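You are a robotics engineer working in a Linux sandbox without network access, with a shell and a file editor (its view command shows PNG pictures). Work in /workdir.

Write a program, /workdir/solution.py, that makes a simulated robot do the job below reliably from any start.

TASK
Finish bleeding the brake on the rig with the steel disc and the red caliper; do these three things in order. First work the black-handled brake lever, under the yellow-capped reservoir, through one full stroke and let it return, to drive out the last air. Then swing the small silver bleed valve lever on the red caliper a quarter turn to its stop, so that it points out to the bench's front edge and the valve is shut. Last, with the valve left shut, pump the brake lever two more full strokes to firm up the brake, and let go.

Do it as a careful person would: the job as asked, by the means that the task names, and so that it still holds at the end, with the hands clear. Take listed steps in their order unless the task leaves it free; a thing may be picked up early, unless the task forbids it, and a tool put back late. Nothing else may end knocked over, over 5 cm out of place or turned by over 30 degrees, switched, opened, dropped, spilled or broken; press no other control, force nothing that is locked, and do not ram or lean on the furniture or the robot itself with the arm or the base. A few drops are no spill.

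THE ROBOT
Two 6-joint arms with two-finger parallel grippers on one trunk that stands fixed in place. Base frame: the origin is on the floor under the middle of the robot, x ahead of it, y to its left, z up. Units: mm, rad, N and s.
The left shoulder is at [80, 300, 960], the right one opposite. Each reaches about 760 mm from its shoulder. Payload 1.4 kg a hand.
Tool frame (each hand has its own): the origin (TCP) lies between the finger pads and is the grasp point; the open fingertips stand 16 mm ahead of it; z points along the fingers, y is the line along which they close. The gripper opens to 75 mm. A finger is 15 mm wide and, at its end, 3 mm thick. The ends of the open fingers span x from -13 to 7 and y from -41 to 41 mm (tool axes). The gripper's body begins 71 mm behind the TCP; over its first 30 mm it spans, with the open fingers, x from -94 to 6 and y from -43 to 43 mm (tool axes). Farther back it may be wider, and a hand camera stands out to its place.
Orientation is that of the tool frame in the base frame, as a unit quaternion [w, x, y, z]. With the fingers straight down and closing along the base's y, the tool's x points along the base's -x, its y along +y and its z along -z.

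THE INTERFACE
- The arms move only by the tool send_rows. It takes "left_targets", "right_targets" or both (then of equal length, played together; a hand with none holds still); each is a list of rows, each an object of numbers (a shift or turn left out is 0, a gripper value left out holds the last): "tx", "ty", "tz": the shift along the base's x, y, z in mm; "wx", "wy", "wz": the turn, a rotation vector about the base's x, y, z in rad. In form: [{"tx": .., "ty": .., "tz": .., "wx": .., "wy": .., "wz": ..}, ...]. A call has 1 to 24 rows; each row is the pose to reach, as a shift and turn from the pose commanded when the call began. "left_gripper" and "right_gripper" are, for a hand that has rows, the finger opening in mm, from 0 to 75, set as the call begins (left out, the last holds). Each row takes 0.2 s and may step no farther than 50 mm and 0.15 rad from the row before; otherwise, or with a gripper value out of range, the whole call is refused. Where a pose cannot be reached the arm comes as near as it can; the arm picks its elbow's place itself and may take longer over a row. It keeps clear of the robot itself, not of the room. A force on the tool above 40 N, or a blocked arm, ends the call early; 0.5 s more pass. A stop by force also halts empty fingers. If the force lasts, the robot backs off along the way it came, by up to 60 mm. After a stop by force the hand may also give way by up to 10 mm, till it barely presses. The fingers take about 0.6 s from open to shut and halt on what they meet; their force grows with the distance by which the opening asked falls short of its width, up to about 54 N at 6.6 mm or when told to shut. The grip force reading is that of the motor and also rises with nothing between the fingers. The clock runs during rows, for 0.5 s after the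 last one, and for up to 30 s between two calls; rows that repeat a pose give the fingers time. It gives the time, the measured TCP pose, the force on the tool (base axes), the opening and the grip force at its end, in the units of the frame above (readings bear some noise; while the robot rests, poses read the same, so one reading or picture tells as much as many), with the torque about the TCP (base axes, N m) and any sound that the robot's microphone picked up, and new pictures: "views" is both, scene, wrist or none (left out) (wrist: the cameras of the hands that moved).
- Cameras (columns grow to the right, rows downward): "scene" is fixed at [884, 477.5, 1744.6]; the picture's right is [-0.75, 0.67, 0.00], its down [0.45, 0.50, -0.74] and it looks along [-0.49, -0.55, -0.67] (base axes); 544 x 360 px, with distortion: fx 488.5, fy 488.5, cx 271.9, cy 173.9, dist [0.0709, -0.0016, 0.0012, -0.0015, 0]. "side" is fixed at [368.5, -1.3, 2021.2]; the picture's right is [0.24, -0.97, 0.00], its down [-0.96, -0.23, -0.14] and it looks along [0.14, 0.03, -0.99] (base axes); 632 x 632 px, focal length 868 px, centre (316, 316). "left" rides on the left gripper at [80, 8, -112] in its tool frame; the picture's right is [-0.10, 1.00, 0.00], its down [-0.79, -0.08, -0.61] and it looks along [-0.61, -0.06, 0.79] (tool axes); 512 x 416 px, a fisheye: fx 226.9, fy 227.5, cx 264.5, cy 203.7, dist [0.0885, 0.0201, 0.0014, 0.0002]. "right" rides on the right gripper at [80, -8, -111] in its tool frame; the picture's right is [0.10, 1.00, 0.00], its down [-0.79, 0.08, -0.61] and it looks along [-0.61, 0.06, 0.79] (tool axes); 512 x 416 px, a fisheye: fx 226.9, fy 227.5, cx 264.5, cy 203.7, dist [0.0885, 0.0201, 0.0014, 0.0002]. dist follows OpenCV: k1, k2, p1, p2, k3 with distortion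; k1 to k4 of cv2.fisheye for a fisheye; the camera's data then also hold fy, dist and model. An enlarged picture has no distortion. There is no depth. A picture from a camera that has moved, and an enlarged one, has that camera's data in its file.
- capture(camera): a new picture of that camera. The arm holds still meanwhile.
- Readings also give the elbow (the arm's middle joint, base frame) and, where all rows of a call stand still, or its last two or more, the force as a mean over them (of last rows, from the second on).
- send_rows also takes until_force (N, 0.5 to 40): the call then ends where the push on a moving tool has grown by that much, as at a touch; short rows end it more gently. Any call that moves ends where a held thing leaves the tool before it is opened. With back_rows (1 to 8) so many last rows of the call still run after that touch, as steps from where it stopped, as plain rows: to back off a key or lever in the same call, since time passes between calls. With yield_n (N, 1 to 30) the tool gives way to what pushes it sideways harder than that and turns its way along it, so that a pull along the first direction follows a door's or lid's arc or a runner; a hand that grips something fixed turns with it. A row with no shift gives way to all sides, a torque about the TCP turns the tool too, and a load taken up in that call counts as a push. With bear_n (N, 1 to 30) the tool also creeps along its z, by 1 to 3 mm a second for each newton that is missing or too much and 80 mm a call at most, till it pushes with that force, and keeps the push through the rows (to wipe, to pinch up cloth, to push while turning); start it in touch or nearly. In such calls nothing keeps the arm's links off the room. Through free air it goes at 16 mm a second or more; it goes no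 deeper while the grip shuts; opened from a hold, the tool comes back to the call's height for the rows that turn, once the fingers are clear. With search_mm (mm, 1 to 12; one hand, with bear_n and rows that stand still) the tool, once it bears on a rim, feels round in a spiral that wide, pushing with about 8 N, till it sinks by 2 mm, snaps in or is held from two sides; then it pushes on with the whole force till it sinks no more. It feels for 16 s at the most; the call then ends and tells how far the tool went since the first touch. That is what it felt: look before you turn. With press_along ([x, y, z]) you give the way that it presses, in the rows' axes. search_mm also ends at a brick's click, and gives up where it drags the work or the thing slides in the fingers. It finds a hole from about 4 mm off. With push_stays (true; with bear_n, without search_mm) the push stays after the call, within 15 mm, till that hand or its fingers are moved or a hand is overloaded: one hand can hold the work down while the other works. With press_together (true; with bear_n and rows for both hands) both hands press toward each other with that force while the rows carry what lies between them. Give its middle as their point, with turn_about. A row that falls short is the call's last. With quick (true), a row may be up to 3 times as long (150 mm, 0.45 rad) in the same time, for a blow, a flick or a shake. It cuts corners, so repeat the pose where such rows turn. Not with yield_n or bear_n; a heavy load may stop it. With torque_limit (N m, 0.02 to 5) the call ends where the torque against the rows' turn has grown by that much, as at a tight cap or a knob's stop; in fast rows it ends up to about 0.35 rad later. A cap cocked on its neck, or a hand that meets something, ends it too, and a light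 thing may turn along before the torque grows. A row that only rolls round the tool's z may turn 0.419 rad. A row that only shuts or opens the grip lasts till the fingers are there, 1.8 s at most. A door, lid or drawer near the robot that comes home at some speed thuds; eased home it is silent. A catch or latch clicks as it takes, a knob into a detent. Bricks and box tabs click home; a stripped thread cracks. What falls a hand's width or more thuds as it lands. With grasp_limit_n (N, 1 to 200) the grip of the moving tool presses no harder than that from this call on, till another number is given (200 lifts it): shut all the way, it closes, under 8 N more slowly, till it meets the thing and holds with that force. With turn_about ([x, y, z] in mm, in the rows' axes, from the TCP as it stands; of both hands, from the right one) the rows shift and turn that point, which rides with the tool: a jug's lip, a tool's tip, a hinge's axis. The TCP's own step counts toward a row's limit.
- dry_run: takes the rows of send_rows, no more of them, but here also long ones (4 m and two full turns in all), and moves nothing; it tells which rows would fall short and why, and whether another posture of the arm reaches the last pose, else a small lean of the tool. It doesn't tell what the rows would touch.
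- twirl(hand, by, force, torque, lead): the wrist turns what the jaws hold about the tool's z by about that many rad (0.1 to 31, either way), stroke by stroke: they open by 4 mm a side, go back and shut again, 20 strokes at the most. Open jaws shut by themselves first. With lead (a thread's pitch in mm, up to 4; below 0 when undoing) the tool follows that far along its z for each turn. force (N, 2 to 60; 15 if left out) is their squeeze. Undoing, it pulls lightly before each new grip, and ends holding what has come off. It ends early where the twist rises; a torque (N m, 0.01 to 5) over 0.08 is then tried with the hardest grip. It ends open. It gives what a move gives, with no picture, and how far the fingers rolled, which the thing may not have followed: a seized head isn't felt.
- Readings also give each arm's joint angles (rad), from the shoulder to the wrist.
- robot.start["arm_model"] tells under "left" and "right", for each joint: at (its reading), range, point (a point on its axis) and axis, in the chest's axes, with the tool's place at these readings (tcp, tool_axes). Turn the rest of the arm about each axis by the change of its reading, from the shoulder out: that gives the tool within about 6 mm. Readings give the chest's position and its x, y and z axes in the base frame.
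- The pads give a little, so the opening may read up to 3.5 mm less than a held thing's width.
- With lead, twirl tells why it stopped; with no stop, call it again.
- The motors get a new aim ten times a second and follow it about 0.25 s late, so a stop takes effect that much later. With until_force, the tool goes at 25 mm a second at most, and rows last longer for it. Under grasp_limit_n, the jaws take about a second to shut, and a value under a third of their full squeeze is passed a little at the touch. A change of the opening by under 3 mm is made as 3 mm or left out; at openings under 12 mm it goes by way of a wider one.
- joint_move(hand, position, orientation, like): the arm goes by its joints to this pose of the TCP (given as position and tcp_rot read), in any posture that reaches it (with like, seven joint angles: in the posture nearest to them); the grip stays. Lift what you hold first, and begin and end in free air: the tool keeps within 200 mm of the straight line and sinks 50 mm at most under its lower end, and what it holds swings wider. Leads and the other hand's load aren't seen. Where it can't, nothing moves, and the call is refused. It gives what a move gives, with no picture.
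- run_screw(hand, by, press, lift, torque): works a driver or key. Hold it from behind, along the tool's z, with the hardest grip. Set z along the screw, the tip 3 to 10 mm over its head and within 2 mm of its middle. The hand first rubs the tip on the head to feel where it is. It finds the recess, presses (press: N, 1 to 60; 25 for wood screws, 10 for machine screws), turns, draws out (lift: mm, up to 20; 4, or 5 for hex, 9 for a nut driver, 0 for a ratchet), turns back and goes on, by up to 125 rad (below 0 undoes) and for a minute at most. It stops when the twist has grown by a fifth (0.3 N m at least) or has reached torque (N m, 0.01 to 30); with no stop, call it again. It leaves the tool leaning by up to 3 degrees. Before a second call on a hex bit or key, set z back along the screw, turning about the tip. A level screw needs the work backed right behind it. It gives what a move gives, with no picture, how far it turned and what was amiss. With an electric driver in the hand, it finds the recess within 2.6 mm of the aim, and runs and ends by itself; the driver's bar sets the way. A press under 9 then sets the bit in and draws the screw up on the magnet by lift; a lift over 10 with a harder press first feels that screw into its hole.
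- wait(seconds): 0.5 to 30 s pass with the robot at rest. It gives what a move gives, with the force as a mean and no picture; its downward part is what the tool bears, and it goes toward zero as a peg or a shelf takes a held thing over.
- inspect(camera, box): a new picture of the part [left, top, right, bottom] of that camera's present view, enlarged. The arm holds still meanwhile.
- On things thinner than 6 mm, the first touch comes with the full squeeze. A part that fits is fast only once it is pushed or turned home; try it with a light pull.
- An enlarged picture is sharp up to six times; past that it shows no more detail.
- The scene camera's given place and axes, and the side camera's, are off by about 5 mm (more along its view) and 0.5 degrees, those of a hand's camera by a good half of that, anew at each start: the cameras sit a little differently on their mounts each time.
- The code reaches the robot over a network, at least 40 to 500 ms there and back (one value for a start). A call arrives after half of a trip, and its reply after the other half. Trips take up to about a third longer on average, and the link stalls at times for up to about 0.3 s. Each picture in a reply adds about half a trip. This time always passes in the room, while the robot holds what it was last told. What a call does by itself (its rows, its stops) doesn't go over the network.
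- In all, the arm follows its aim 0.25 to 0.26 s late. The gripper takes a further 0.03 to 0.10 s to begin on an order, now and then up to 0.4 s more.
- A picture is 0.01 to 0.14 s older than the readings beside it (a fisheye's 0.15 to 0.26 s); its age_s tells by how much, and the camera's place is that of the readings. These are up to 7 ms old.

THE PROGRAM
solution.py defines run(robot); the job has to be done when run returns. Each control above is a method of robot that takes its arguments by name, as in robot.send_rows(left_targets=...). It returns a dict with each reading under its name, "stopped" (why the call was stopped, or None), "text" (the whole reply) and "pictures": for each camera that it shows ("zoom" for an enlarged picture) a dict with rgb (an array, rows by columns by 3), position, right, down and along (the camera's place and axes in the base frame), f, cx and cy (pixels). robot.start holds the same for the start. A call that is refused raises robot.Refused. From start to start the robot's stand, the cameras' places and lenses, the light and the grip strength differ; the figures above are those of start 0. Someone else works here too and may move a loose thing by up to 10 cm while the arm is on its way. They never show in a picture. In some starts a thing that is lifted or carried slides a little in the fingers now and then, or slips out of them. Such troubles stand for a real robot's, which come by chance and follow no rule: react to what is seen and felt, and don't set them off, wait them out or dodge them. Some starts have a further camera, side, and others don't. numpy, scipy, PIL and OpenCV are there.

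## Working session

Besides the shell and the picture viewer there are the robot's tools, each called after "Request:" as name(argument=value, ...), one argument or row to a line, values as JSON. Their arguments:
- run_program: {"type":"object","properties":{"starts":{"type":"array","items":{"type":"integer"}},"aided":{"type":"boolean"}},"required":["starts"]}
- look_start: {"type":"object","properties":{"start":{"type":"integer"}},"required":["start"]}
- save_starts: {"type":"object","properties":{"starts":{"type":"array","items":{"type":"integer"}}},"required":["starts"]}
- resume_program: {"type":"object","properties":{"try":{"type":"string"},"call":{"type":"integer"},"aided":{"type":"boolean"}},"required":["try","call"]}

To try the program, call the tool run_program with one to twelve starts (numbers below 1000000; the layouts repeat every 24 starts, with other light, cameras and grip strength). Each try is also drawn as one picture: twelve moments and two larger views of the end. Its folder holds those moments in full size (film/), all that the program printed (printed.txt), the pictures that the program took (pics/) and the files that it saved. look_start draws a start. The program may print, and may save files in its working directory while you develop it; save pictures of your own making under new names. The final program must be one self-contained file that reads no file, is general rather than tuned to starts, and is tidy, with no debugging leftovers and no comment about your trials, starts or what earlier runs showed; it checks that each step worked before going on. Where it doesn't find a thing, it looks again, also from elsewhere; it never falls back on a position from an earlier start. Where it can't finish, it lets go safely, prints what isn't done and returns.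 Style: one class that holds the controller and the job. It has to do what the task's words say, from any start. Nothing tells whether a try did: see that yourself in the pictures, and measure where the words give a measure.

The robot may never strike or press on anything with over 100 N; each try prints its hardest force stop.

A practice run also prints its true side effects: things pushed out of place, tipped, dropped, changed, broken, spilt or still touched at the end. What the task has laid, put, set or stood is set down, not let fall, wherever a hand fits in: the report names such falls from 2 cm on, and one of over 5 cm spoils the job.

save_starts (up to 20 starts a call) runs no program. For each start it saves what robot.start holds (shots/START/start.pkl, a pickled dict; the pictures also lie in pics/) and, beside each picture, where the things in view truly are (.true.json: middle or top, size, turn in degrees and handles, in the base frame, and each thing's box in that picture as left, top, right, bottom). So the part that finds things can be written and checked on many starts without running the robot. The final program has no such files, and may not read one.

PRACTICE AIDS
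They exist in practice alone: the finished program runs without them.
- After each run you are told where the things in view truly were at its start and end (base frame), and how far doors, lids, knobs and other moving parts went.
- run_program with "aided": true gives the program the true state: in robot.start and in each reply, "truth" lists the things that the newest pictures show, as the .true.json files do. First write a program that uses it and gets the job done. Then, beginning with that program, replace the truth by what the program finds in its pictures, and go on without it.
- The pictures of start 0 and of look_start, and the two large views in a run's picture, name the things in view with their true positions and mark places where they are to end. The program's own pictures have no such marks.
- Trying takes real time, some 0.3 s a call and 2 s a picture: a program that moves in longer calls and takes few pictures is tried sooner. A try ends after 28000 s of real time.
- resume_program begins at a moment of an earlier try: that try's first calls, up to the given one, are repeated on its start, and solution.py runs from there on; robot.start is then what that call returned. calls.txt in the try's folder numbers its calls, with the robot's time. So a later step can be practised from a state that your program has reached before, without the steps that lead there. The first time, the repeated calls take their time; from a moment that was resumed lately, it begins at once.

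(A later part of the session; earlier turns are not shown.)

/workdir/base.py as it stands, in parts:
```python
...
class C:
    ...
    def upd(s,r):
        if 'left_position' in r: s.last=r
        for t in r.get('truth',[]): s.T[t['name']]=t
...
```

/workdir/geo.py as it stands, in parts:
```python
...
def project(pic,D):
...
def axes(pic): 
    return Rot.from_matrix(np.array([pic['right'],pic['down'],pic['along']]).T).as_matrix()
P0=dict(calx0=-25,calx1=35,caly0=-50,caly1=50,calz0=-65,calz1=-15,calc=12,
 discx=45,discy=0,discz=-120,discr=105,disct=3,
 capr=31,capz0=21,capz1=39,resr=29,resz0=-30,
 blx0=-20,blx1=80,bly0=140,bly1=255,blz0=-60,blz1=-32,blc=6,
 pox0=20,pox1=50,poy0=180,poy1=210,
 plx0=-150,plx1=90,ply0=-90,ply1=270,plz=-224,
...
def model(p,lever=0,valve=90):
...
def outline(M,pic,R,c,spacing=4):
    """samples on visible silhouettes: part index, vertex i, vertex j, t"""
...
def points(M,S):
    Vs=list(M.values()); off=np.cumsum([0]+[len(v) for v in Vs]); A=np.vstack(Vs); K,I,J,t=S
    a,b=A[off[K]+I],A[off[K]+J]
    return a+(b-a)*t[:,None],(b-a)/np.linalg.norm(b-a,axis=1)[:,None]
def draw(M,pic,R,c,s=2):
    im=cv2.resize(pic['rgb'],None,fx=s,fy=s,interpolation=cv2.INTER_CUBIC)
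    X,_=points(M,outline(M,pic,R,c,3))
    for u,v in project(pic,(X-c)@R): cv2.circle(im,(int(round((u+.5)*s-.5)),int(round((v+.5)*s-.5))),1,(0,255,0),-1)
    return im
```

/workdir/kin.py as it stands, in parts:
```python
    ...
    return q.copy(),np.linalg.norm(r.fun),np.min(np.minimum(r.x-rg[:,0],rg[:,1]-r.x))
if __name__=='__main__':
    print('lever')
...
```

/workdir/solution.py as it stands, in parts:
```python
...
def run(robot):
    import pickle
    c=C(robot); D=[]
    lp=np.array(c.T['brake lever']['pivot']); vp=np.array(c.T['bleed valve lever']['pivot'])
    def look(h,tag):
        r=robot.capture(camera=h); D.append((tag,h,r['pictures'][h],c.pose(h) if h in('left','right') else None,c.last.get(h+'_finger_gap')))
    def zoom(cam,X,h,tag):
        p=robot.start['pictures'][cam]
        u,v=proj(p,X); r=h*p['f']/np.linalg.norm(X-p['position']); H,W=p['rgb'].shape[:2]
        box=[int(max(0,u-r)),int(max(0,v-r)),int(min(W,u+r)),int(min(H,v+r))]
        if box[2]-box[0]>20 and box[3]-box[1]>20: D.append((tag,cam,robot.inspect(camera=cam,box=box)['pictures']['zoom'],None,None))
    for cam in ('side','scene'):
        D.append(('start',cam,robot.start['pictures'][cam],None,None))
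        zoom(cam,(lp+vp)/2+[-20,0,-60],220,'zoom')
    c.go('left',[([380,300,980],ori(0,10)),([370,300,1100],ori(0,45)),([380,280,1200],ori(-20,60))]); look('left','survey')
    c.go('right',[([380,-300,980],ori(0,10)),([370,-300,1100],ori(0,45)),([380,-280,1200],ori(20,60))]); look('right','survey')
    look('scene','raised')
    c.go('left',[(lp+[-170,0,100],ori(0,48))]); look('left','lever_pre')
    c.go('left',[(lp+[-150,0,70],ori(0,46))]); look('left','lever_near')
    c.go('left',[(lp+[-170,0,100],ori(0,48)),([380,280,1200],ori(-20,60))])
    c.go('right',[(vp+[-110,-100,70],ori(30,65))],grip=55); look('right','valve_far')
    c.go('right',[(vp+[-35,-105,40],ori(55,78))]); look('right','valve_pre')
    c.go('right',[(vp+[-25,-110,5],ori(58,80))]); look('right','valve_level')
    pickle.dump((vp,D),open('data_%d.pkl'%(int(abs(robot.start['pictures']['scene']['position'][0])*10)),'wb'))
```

View /workdir/m.jpg

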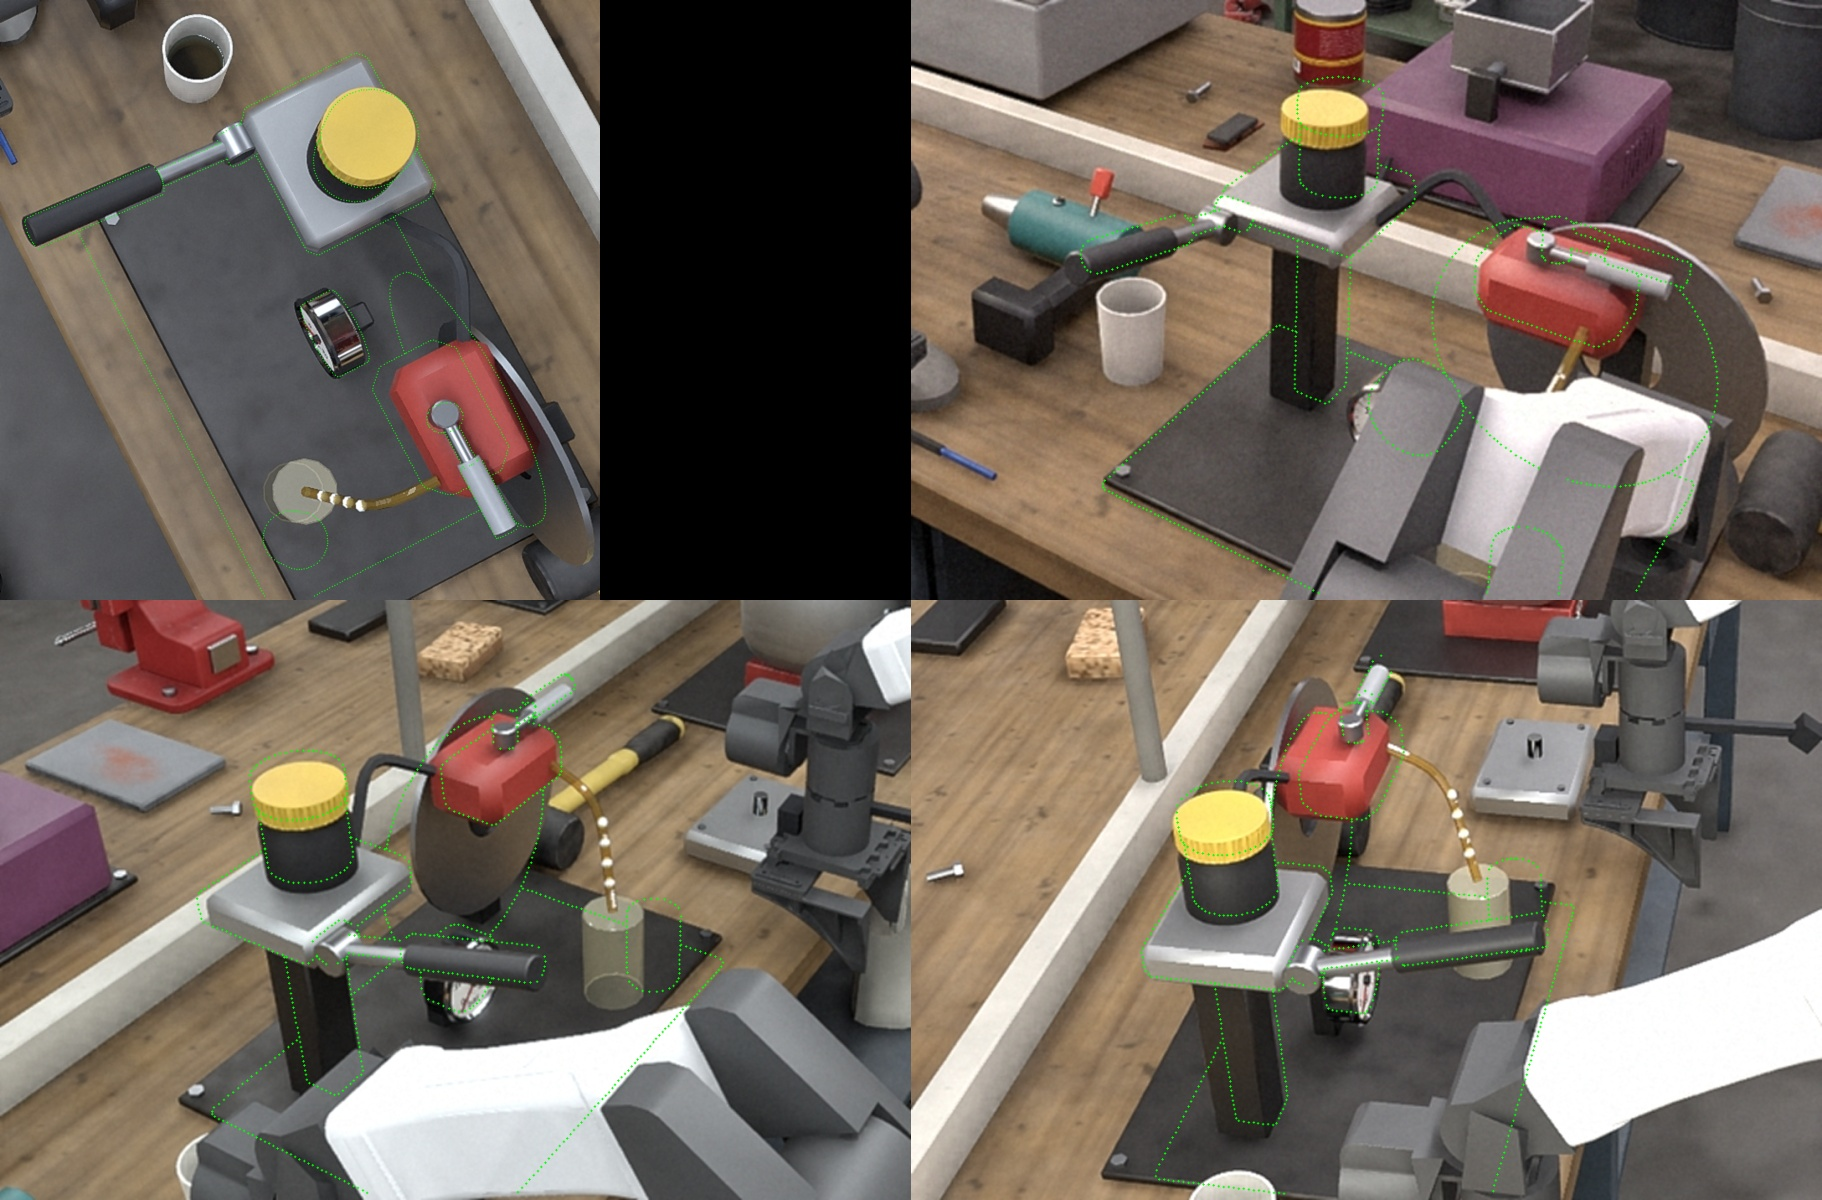

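```bash
cd /workdir; cat >> geo.py <<'E'
P0.update(plx0=-130,plx1=130,ply0=-130,ply1=270,calx0=-15,calx1=55,caly0=-55,caly1=45,calz0=-65,calz1=-15,calc=12,discx=68,discy=-50,discz=-115,discr=105,jx=-90,jy=-10,jz=-155,pox0=15,pox1=55,poy0=175,poy1=215,bly1=250,gax0=-26,gax1=4,gar=34)
def prep(pic):
    if 'sm' not in pic: pic['sm']=cv2.GaussianBlur(np.sqrt(pic['rgb'].astype(np.float32)+8)*16,(0,0),0.8)
    return pic['sm']
def search(pic,uv,nrm,sig):
    im=prep(pic); L=int(max(4,2.5*sig)); s=np.arange(-2*L-2,2*L+3)/2
    tg=nrm[:,::-1]*[1,-1]; prof=0
    for o in(-1.2,0,1.2):
        g=(uv+o*tg)[:,None]+s[None,:,None]*nrm[:,None]
        prof=prof+cv2.remap(im,g[...,0].astype(np.float32),g[...,1].astype(np.float32),cv2.INTER_LINEAR,borderMode=cv2.BORDER_REPLICATE)/3
    G=np.linalg.norm(prof[:,2:]-prof[:,:-2],axis=2); s=s[1:-1]
    pk=(G[:,1:-1]>=G[:,2:])&(G[:,1:-1]>G[:,:-2]); g=G[:,1:-1]
    sc=pk*g/(g+12)*np.exp(-.5*(s[1:-1]/sig)**2); k=sc.argmax(1); r=np.arange(len(uv))
    a,b,c=G[r,k],G[r,k+1],G[r,k+2]
    d=s[k+1]+.25*(a-c)/np.minimum(a-2*b+c,-1e-6)*(sc[r,k]>0)
    return d,(b/(b+12))**2*(sc[r,k]>0)
def normals(pic,X,T,R,c):
    uv=project(pic,(X-c)@R); t=project(pic,(X+T*.5-c)@R)-uv; t/=np.linalg.norm(t,axis=1)[:,None]+1e-9
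    return uv,t[:,::-1]*[1,-1]
E
cat > bundle.py <<'E'
from geo import *; import pickle,sys,json,os
np.set_printoptions(precision=1,suppress=True,linewidth=200)
views=[]
for s in (0,1,2,7,8,10,14,20):
    vp,D=pickle.load(open(f'/workdir/data/s{s}.pkl','rb'))
    for tag,cam,p,pose,gap in D:
        if tag=='zoom': views.append(dict(s=s,tag=tag,cam=cam,pic=p,R=axes(p),c=p['position']-vp,sp=8,sr=0.012))
P=dict(P0)
def shift_search(v,M):
    pic=v['pic']; M2={k:M[k] for k in M}
    S=outline(M2,pic,v['R'],v['c'],5); X,T=points(M2,S); uv,n=normals(pic,X,T,v['R'],v['c'])
    keep=np.isin(S[0],[list(M).index(k) for k in('cap','res','grip','vgrip','vshaft','vhub','block','shaft')]); uv,n=uv[keep],n[keep]
    im=prep(pic); gx=cv2.Sobel(im,-1,1,0)/8; gy=cv2.Sobel(im,-1,0,1)/8; best=(0,)
    for dx in range(-24,25):
        for dy in range(-24,25):
            u=np.clip(np.round(uv+[dx,dy]).astype(int),0,[im.shape[1]-1,im.shape[0]-1])
            g=np.linalg.norm(gx[u[:,1],u[:,0]]*n[:,:1]+gy[u[:,1],u[:,0]]*n[:,1:],axis=1); sc=np.mean(g/(g+12))
            if sc>best[0]: best=(sc,dx,dy)
    v['R']=v['R']@Rot.from_rotvec([best[2]/pic['f'],-best[1]/pic['f'],0]).as_matrix()
def bundle(views,P,sigs,fixed=()):
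    names=[k for k in P if k not in fixed]
    for sig in sigs:
        M=model(P); Ms=[model({**P,k:P[k]+.2}) for k in names]; n=len(names)
        H=np.zeros((n+6*len(views),)*2); g=np.zeros(len(H)); q=[]
        for i,v in enumerate(views):
            pic,R,c=v['pic'],v['R'],v['c']; S=outline(M,pic,R,c,4); X,T=points(M,S); uv,nr=normals(pic,X,T,R,c)
            d,w=search(pic,uv,nr,sig); w=w/(1+(d/(0.6*sig))**2)**2; q.append(np.mean((abs(d)<1)&(w>.1)))
            f=lambda X,R,c:((project(pic,(X-c)@R)-uv)*nr).sum(1)
            J=[f(points(m,S)[0],R,c)/.2 for m in Ms]+[f(X,R,c+e*.2)/.2 for e in np.eye(3)]+[f(X,Rot.from_rotvec(e*1e-3).as_matrix()@R,c)/1e-3 for e in np.eye(3)]
            J=np.array(J).T; idx=np.r_[:n,n+6*i:n+6*i+6]
            H[np.ix_(idx,idx)]+=J.T@(J*w[:,None]); g[idx]+=J.T@(w*d)
            H[idx[n:],idx[n:]]+=np.r_[[1/v['sp']**2]*3,[1/v['sr']**2]*3]*sig**2*4
        H[np.arange(n),np.arange(n)]+=.5
        x=np.linalg.solve(H,g)
        for k,dx in zip(names,x): P[k]+=dx
        for i,v in enumerate(views):
            y=x[n+6*i:n+6*i+6]; v['c']=v['c']+y[:3]; v['R']=Rot.from_rotvec(y[3:]).as_matrix()@v['R']
    print(np.round(np.array(q)*100))
    print({k:round(float(x),1) for k,x in P.items()})
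def sheet(views,P,cols=2,h=600):
    M=model(P); ims=[]
    for v in views:
        im=draw(M,v['pic'],v['R'],v['c'],2); ims.append(cv2.resize(im,(int(im.shape[1]*h/im.shape[0]),h),interpolation=cv2.INTER_AREA))
    W=max(i.shape[1] for i in ims); ims=[np.pad(i,((0,0),(0,W-i.shape[1]),(0,0))) for i in ims]
    cv2.imwrite('/workdir/m.jpg',np.vstack([np.hstack(ims[r:r+cols]) for r in range(0,len(ims),cols)])[...,::-1])
if __name__=='__main__':
    M=model(P)
    for v in views: shift_search(v,M)
    bundle(views,P,[8,8,8,6,6,6,4,4,4,3,3,3,2,2,2,1.5,1.5],fixed=('capz1','plz'))
    json.dump(P,open('P.json','w'))
    pickle.dump([(v['R'],v['c']) for v in views],open('poses.pkl','wb'))
    sheet([v for v in views if (v['s'],v['cam']) in((2,'side'),(10,'scene'),(8,'scene'),(7,'scene'))],P)
E
time python3 bundle.py
```

```text
[83. 65. 87. 66. 82. 76. 85. 77. 87. 69. 84. 68. 85. 77. 84. 74.]
{'calx0': -15.0, 'calx1': 55.3, 'caly0': -60.3, 'caly1': 40.0, 'calz0': -68.0, 'calz1': -12.8, 'calc': 12.5, 'discx': 58.7, 'discy': -45.3, 'discz': -103.0, 'discr': 99.3, 'disct': 2.8, 'capr': 31.1, 'capz0': 20.5, 'capz1': 39.0, 'resr': 31.9, 'resz0': -29.1, 'blx0': -19.9, 'blx1': 77.2, 'bly0': 140.0, 'bly1': 250.0, 'blz0': -60.3, 'blz1': -30.0, 'blc': 6.7, 'pox0': 21.6, 'pox1': 59.6, 'poy0': 181.7, 'poy1': 219.2, 'plx0': -129.5, 'plx1': 130.4, 'ply0': -130.1, 'ply1': 270.2, 'plz': -224.0, 'gax0': -24.6, 'gax1': 0.7, 'gar': 34.1, 'lg0': 67.3, 'lg1': 165.7, 'lgr': 10.9, 'lsr': 3.7, 'lhr': 9.8, 'lhw': 11.3, 'lang': 15.8, 'vg0': 34.4, 'vg1': 85.3, 'vgr': 7.9, 'vsr': 3.0, 'vhr': 9.0, 'vh0': -7.6, 'vh1': 6.8, 'jx': -89.7, 'jy': -10.1, 'jr': 24.7, 'jz': -142.1}
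real	0m11.171s
user	0m21.130s
sys	0m0.108s
```

View /workdir/m.jpg

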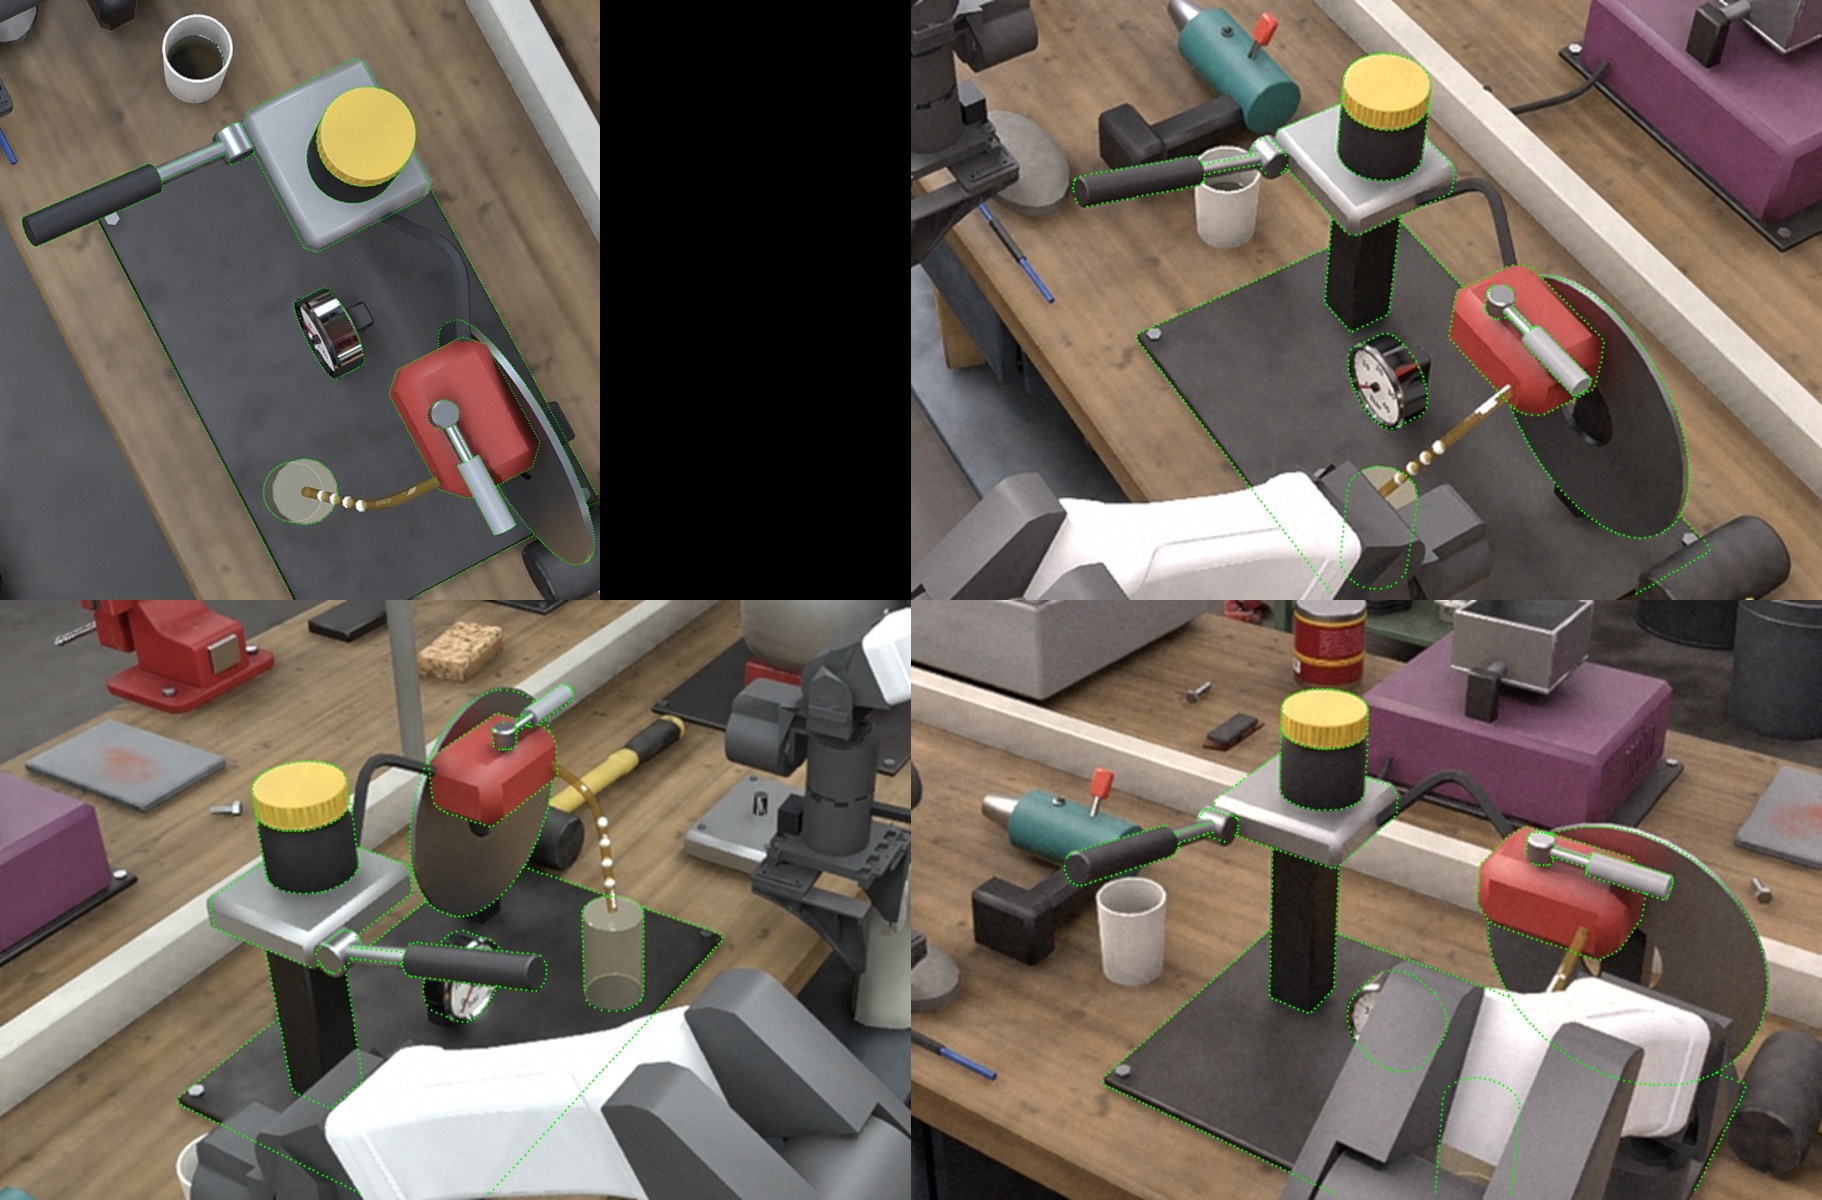

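```bash
cd /workdir; cat > bundle2.py <<'E'
from bundle import *
P=json.load(open('P.json')); P.update(discx=60,discy=-50,discz=-100,discr=95,lsr=6,vsr=4.5)
for v,(R,c) in zip(views,pickle.load(open('poses.pkl','rb'))): v['R'],v['c']=R,c
rng=np.random.default_rng(0)
def maps(pic):
    im=cv2.GaussianBlur(pic['rgb'].astype(np.float32),(0,0),1); r,g,b=im.transpose(2,0,1); s=r+g+b+30
    return dict(red=np.clip(((r-np.maximum(g,b))/s-.15)/.2,0,1),yellow=np.clip(((np.minimum(r,g)-b)/s-.11)/.1,0,1),dark=np.clip((260-s)/120,0,1))
def rough(v,M,tcp):
    pic=v['pic']; mp=maps(pic); S=outline(M,pic,v['R'],v['c'],3); X,_=points(M,S); probes=[]
    for k,col,w in(('cap','yellow',1),('caliper','red',1),('post','dark',.4),('res','dark',.4),('grip','dark',.4)):
        x=X[S[0]==list(M).index(k)]
        if len(x)<3: continue
        x=x[rng.integers(len(x),size=30)]; m=M[k].mean(0)
        probes+=[(m+(x-m)*.7,col,w),(m+(x-m)*1.3,col,-.6*w)]
    R,c=v['R'],v['c']; H,W=pic['rgb'].shape[:2]
    for sc in(1,.5,.25,.12):
        dR=Rot.from_rotvec(rng.normal(size=(1000,3))*.06*sc).as_matrix(); cs=tcp+dR@(c-tcp)+rng.normal(size=(1000,3))*7*sc; Rs=dR@R; tot=0
        for x,col,w in probes:
            uv=project(pic,((x[None]-cs[:,None])@Rs).reshape(-1,3)).round().astype(int)
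            tot=tot+w*mp[col][uv[:,1].clip(0,H-1),uv[:,0].clip(0,W-1)].reshape(1000,-1).mean(1)
        i=tot.argmax(); R,c=Rs[i],cs[i]
    v['R'],v['c']=R,c
hv=[]
for s in (0,1,2,7,8,10,14,20):
    vp,D=pickle.load(open(f'/workdir/data/s{s}.pkl','rb'))
    for tag,cam,p,pose,gap in D:
        if cam in('left','right'):
            v=dict(s=s,tag=tag,cam=cam,pic=p,R=axes(p),c=p['position']-vp,sp=10,sr=0.05,vp=vp,pose=pose); rough(v,model(P),pose[0]-vp); hv.append(v)
bundle(hv,P,[4,4,3,3,2,2],fixed=[k for k in P if k!='jz'])
bundle(views+hv,P,[3,3,2,2,2,1.5,1.5,1.5,1.2,1.2],fixed=('capz1','plz','lsr','vsr'))
json.dump(P,open('P2.json','w'))
for v in hv:
    R0,c0=axes(v['pic']),v['pic']['position']-v['vp']; t0=v['pose'][0]-v['vp']; dR=v['R']@R0.T
    v['txt']='%s %s'%(v['c']+dR@(t0-c0)-t0,np.degrees(Rot.from_matrix(dR).as_rotvec()))
for s in (0,1,2,7,8,10,14,20):
    for h in('left','right'): print(s,h[0],' | '.join(v['txt'] for v in hv if v['s']==s and v['cam']==h))
pickle.dump([(v['s'],v['tag'],v['cam'],v['R'],v['c']) for v in hv],open('hposes.pkl','wb'))
sheet([v for v in hv if (v['s'],v['tag']) in((0,'survey'),(7,'lever_near'),(10,'valve_pre'),(20,'valve_level'),(14,'valve_far'))],P,3,520)
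E
time python3 bundle2.py
```

```text
[78. 69. 72. 55. 76. 54. 39. 76. 55. 53. 75. 42. 31. 24. 77. 68. 80. 45. 71. 29. 41. 82. 70. 70. 80. 59. 26. 39. 64. 62. 37. 68. 72. 29. 32. 73. 71. 41. 74. 48. 49. 37. 71. 74. 69. 80. 76. 37. 29.
 72. 69. 53. 72. 64. 41. 46.]
{'calx0': -15.0, 'calx1': 55.3, 'caly0': -60.3, 'caly1': 40.0, 'calz0': -68.0, 'calz1': -12.8, 'calc': 12.5, 'discx': 60.0, 'discy': -50.0, 'discz': -100.0, 'discr': 95.0, 'disct': 2.8, 'capr': 31.1, 'capz0': 20.5, 'capz1': 39.0, 'resr': 31.9, 'resz0': -29.1, 'blx0': -19.9, 'blx1': 77.2, 'bly0': 140.0, 'bly1': 250.0, 'blz0': -60.3, 'blz1': -30.0, 'blc': 6.7, 'pox0': 21.6, 'pox1': 59.6, 'poy0': 181.7, 'poy1': 219.2, 'plx0': -129.5, 'plx1': 130.4, 'ply0': -130.1, 'ply1': 270.2, 'plz': -224.0, 'gax0': -24.6, 'gax1': 0.7, 'gar': 34.1, 'lg0': 67.3, 'lg1': 165.7, 'lgr': 10.9, 'lsr': 6.0, 'lhr': 9.8, 'lhw': 11.3, 'lang': 15.8, 'vg0': 34.4, 'vg1': 85.3, 'vgr': 7.9, 'vsr': 4.5, 'vhr': 9.0, 'vh0': -7.6, 'vh1': 6.8, 'jx': -89.7, 'jy': -10.1, 'jr': 24.7, 'jz': -141.2}
[84. 66. 84. 64. 81. 76. 80. 77. 81. 67. 84. 65. 81. 80. 78. 74. 77. 83. 75. 72. 80. 66. 52. 76. 73. 69. 74. 48. 31. 34. 77. 71. 82. 46. 79. 31. 38. 81. 70. 81. 81. 75. 32. 34. 73. 70. 75. 81. 77.
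 30. 25. 82. 73. 75. 79. 47. 41. 31. 69. 74. 80. 79. 77. 35. 28. 76. 69. 73. 71. 75. 37. 52.]
{'calx0': -15.0, 'calx1': 55.3, 'caly0': -60.5, 'caly1': 39.9, 'calz0': -67.7, 'calz1': -12.7, 'calc': 12.5, 'discx': 58.5, 'discy': -45.9, 'discz': -102.5, 'discr': 98.7, 'disct': 3.2, 'capr': 31.2, 'capz0': 20.8, 'capz1': 39.0, 'resr': 31.9, 'resz0': -28.6, 'blx0': -19.9, 'blx1': 77.1, 'bly0': 140.0, 'bly1': 250.1, 'blz0': -60.0, 'blz1': -29.5, 'blc': 6.7, 'pox0': 21.7, 'pox1': 59.2, 'poy0': 181.3, 'poy1': 218.5, 'plx0': -129.6, 'plx1': 130.4, 'ply0': -130.2, 'ply1': 270.3, 'plz': -224.0, 'gax0': -24.5, 'gax1': 0.7, 'gar': 34.1, 'lg0': 67.3, 'lg1': 165.9, 'lgr': 10.9, 'lsr': 6.0, 'lhr': 12.2, 'lhw': 11.0, 'lang': 15.9, 'vg0': 34.4, 'vg1': 85.5, 'vgr': 8.0, 'vsr': 4.5, 'vhr': 8.7, 'vh0': -8.1, 'vh1': 8.0, 'jx': -89.9, 'jy': -10.2, 'jr': 24.6, 'jz': -141.3}
0 l [ 2.5 -2.3  1.7] [-0.1  0.6  2. ] | [ 4.2 -1.4  1.9] [ 0.4 -0.3  1.9] | [ 4.4 -2.   0.9] [ 0.4 -0.3  1.6]
0 r [ 0.5 -2.   6.8] [-1.6 -1.8  0.5] | [ 2.1 -2.1  6.3] [-1.5 -2.   0.4] | [ 2.4 -1.   5.7] [-0.9 -2.2  0.3] | [ 0.8 -1.5  7.4] [-1.  -2.1 -0.1]
1 l [-6.6 -1.3 12. ] [ 3.5 -4.1 -1. ] | [ -9.4 -10.1   5.6] [ 1.4 -3.5 -2. ] | [ -9.3 -12.4  10.2] [ 1.3 -3.3 -2.2]
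1 r [ -1.8   0.1 -12.9] [-1.1  2.5 -0. ] | [-6.5  0.9 -5.7] [-2.3  3.8 -1.1] | [ 1.4 11.5 -1.4] [-1.9  5.  -3.1] | [-8.4 -0.8 -7.5] [-0.6  2.6 -3. ]
2 l [ -2.2   3.5 -14.8] [-1.7  4.1  2.5] | [-3.1  8.5 -9.7] [1.5 2.2 2.5] | [6.5 9.2 1. ] [2.  4.9 1. ]
2 r [-0.7  1.4 -0.8] [-0.1 -0.7  1.5] | [-1.8 -0.2 -0.4] [-0.4 -0.7  1.2] | [ 4.9 -8.5  8.1] [-0.5  2.7  1.6] | [-15.7  -0.6   8.6] [-0.9 -0.9 -0.8]
7 l [ 0.  -1.5  2. ] [-2.5  1.1  1.7] | [ 3.6  0.3 -0.7] [-1.5  0.4  2.2] | [ 2.9 -1.   0.1] [-1.5  0.3  2. ]
7 r [ -3.7  -6.  -10.5] [-0.5  1.  -1.3] | [ -2.   -2.6 -10. ] [-0.8  1.4 -1.7] | [-2.2  2.2  7.7] [-3.9  3.6 -3. ] | [-6.9  3.   0.2] [-2.3  1.8 -3.5]
8 l [-9.  -0.9  2.9] [-0.7 -0.4 -1.2] | [-7.4 -2.7  1.5] [-0.5  0.2 -0.9] | [-8.1 -5.4  2.1] [-0.5  0.2 -1. ]
8 r [-1.4 -5.3 -4.8] [-1.9 -0.6 -1.6] | [ 0.1 -3.2 -3.5] [-1.9 -0.8 -2.4] | [-8.5  4.2  5.1] [-3.1  1.1 -5.3] | [-2.4  6.8  3.1] [-1.9  0.5 -4.4]
10 l [-4.7  3.8  9.8] [-0.8 -2.   0.6] | [-4.  -2.1  7.8] [-1.4 -1.9  0.8] | [-5.  -4.1  7.6] [-1.3 -1.9  0.7]
10 r [-1.5 -3.1 -5.8] [0.  0.7 2.1] | [-0.2 -1.5  5.8] [-1.7  2.   1.2] | [-13.2  -0.8  -3. ] [ 0.7  0.3 -1.4] | [-4.6  1.4 10.4] [-1.8 -0.1  0.5]
14 l [-0.5  1.2  1.3] [1.5 0.7 1.2] | [-1.4  1.8  1.9] [ 2.2 -0.6  0.6] | [-2.1 -0.2  1.2] [ 2.2 -0.6  0.4]
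14 r [-6.5 -3.9 -0.8] [-1.2  0.5  0.4] | [-5.5 -2.5 -1.7] [-1.3  0.4  0. ] | [ 1.5 -0.4 12.1] [-3.6  1.6 -0.3] | [-6.1 -2.2  9.6] [-1.9  1.2 -1.8]
20 l [ 9.   0.1 -2.9] [-0.2  0.7 -0.4] | [ 9.1  6.7 -5.6] [ 0.6  1.2 -0.3] | [ 8.9  5.  -4.8] [ 0.6  1.2 -0.5]
20 r [-2.9 -0.6 -4.5] [ 4.7  2.3 -1.6] | [-3.7 -3.2 -4.7] [ 4.1  3.4 -1.7] | [-6.2  1.1  8.6] [ 1.2  5.5 -1. ] | [-5.  -4.7 -3.3] [ 3.2  5.2 -0.4]
real	0m31.016s
user	0m54.138s
sys	0m0.323s
```

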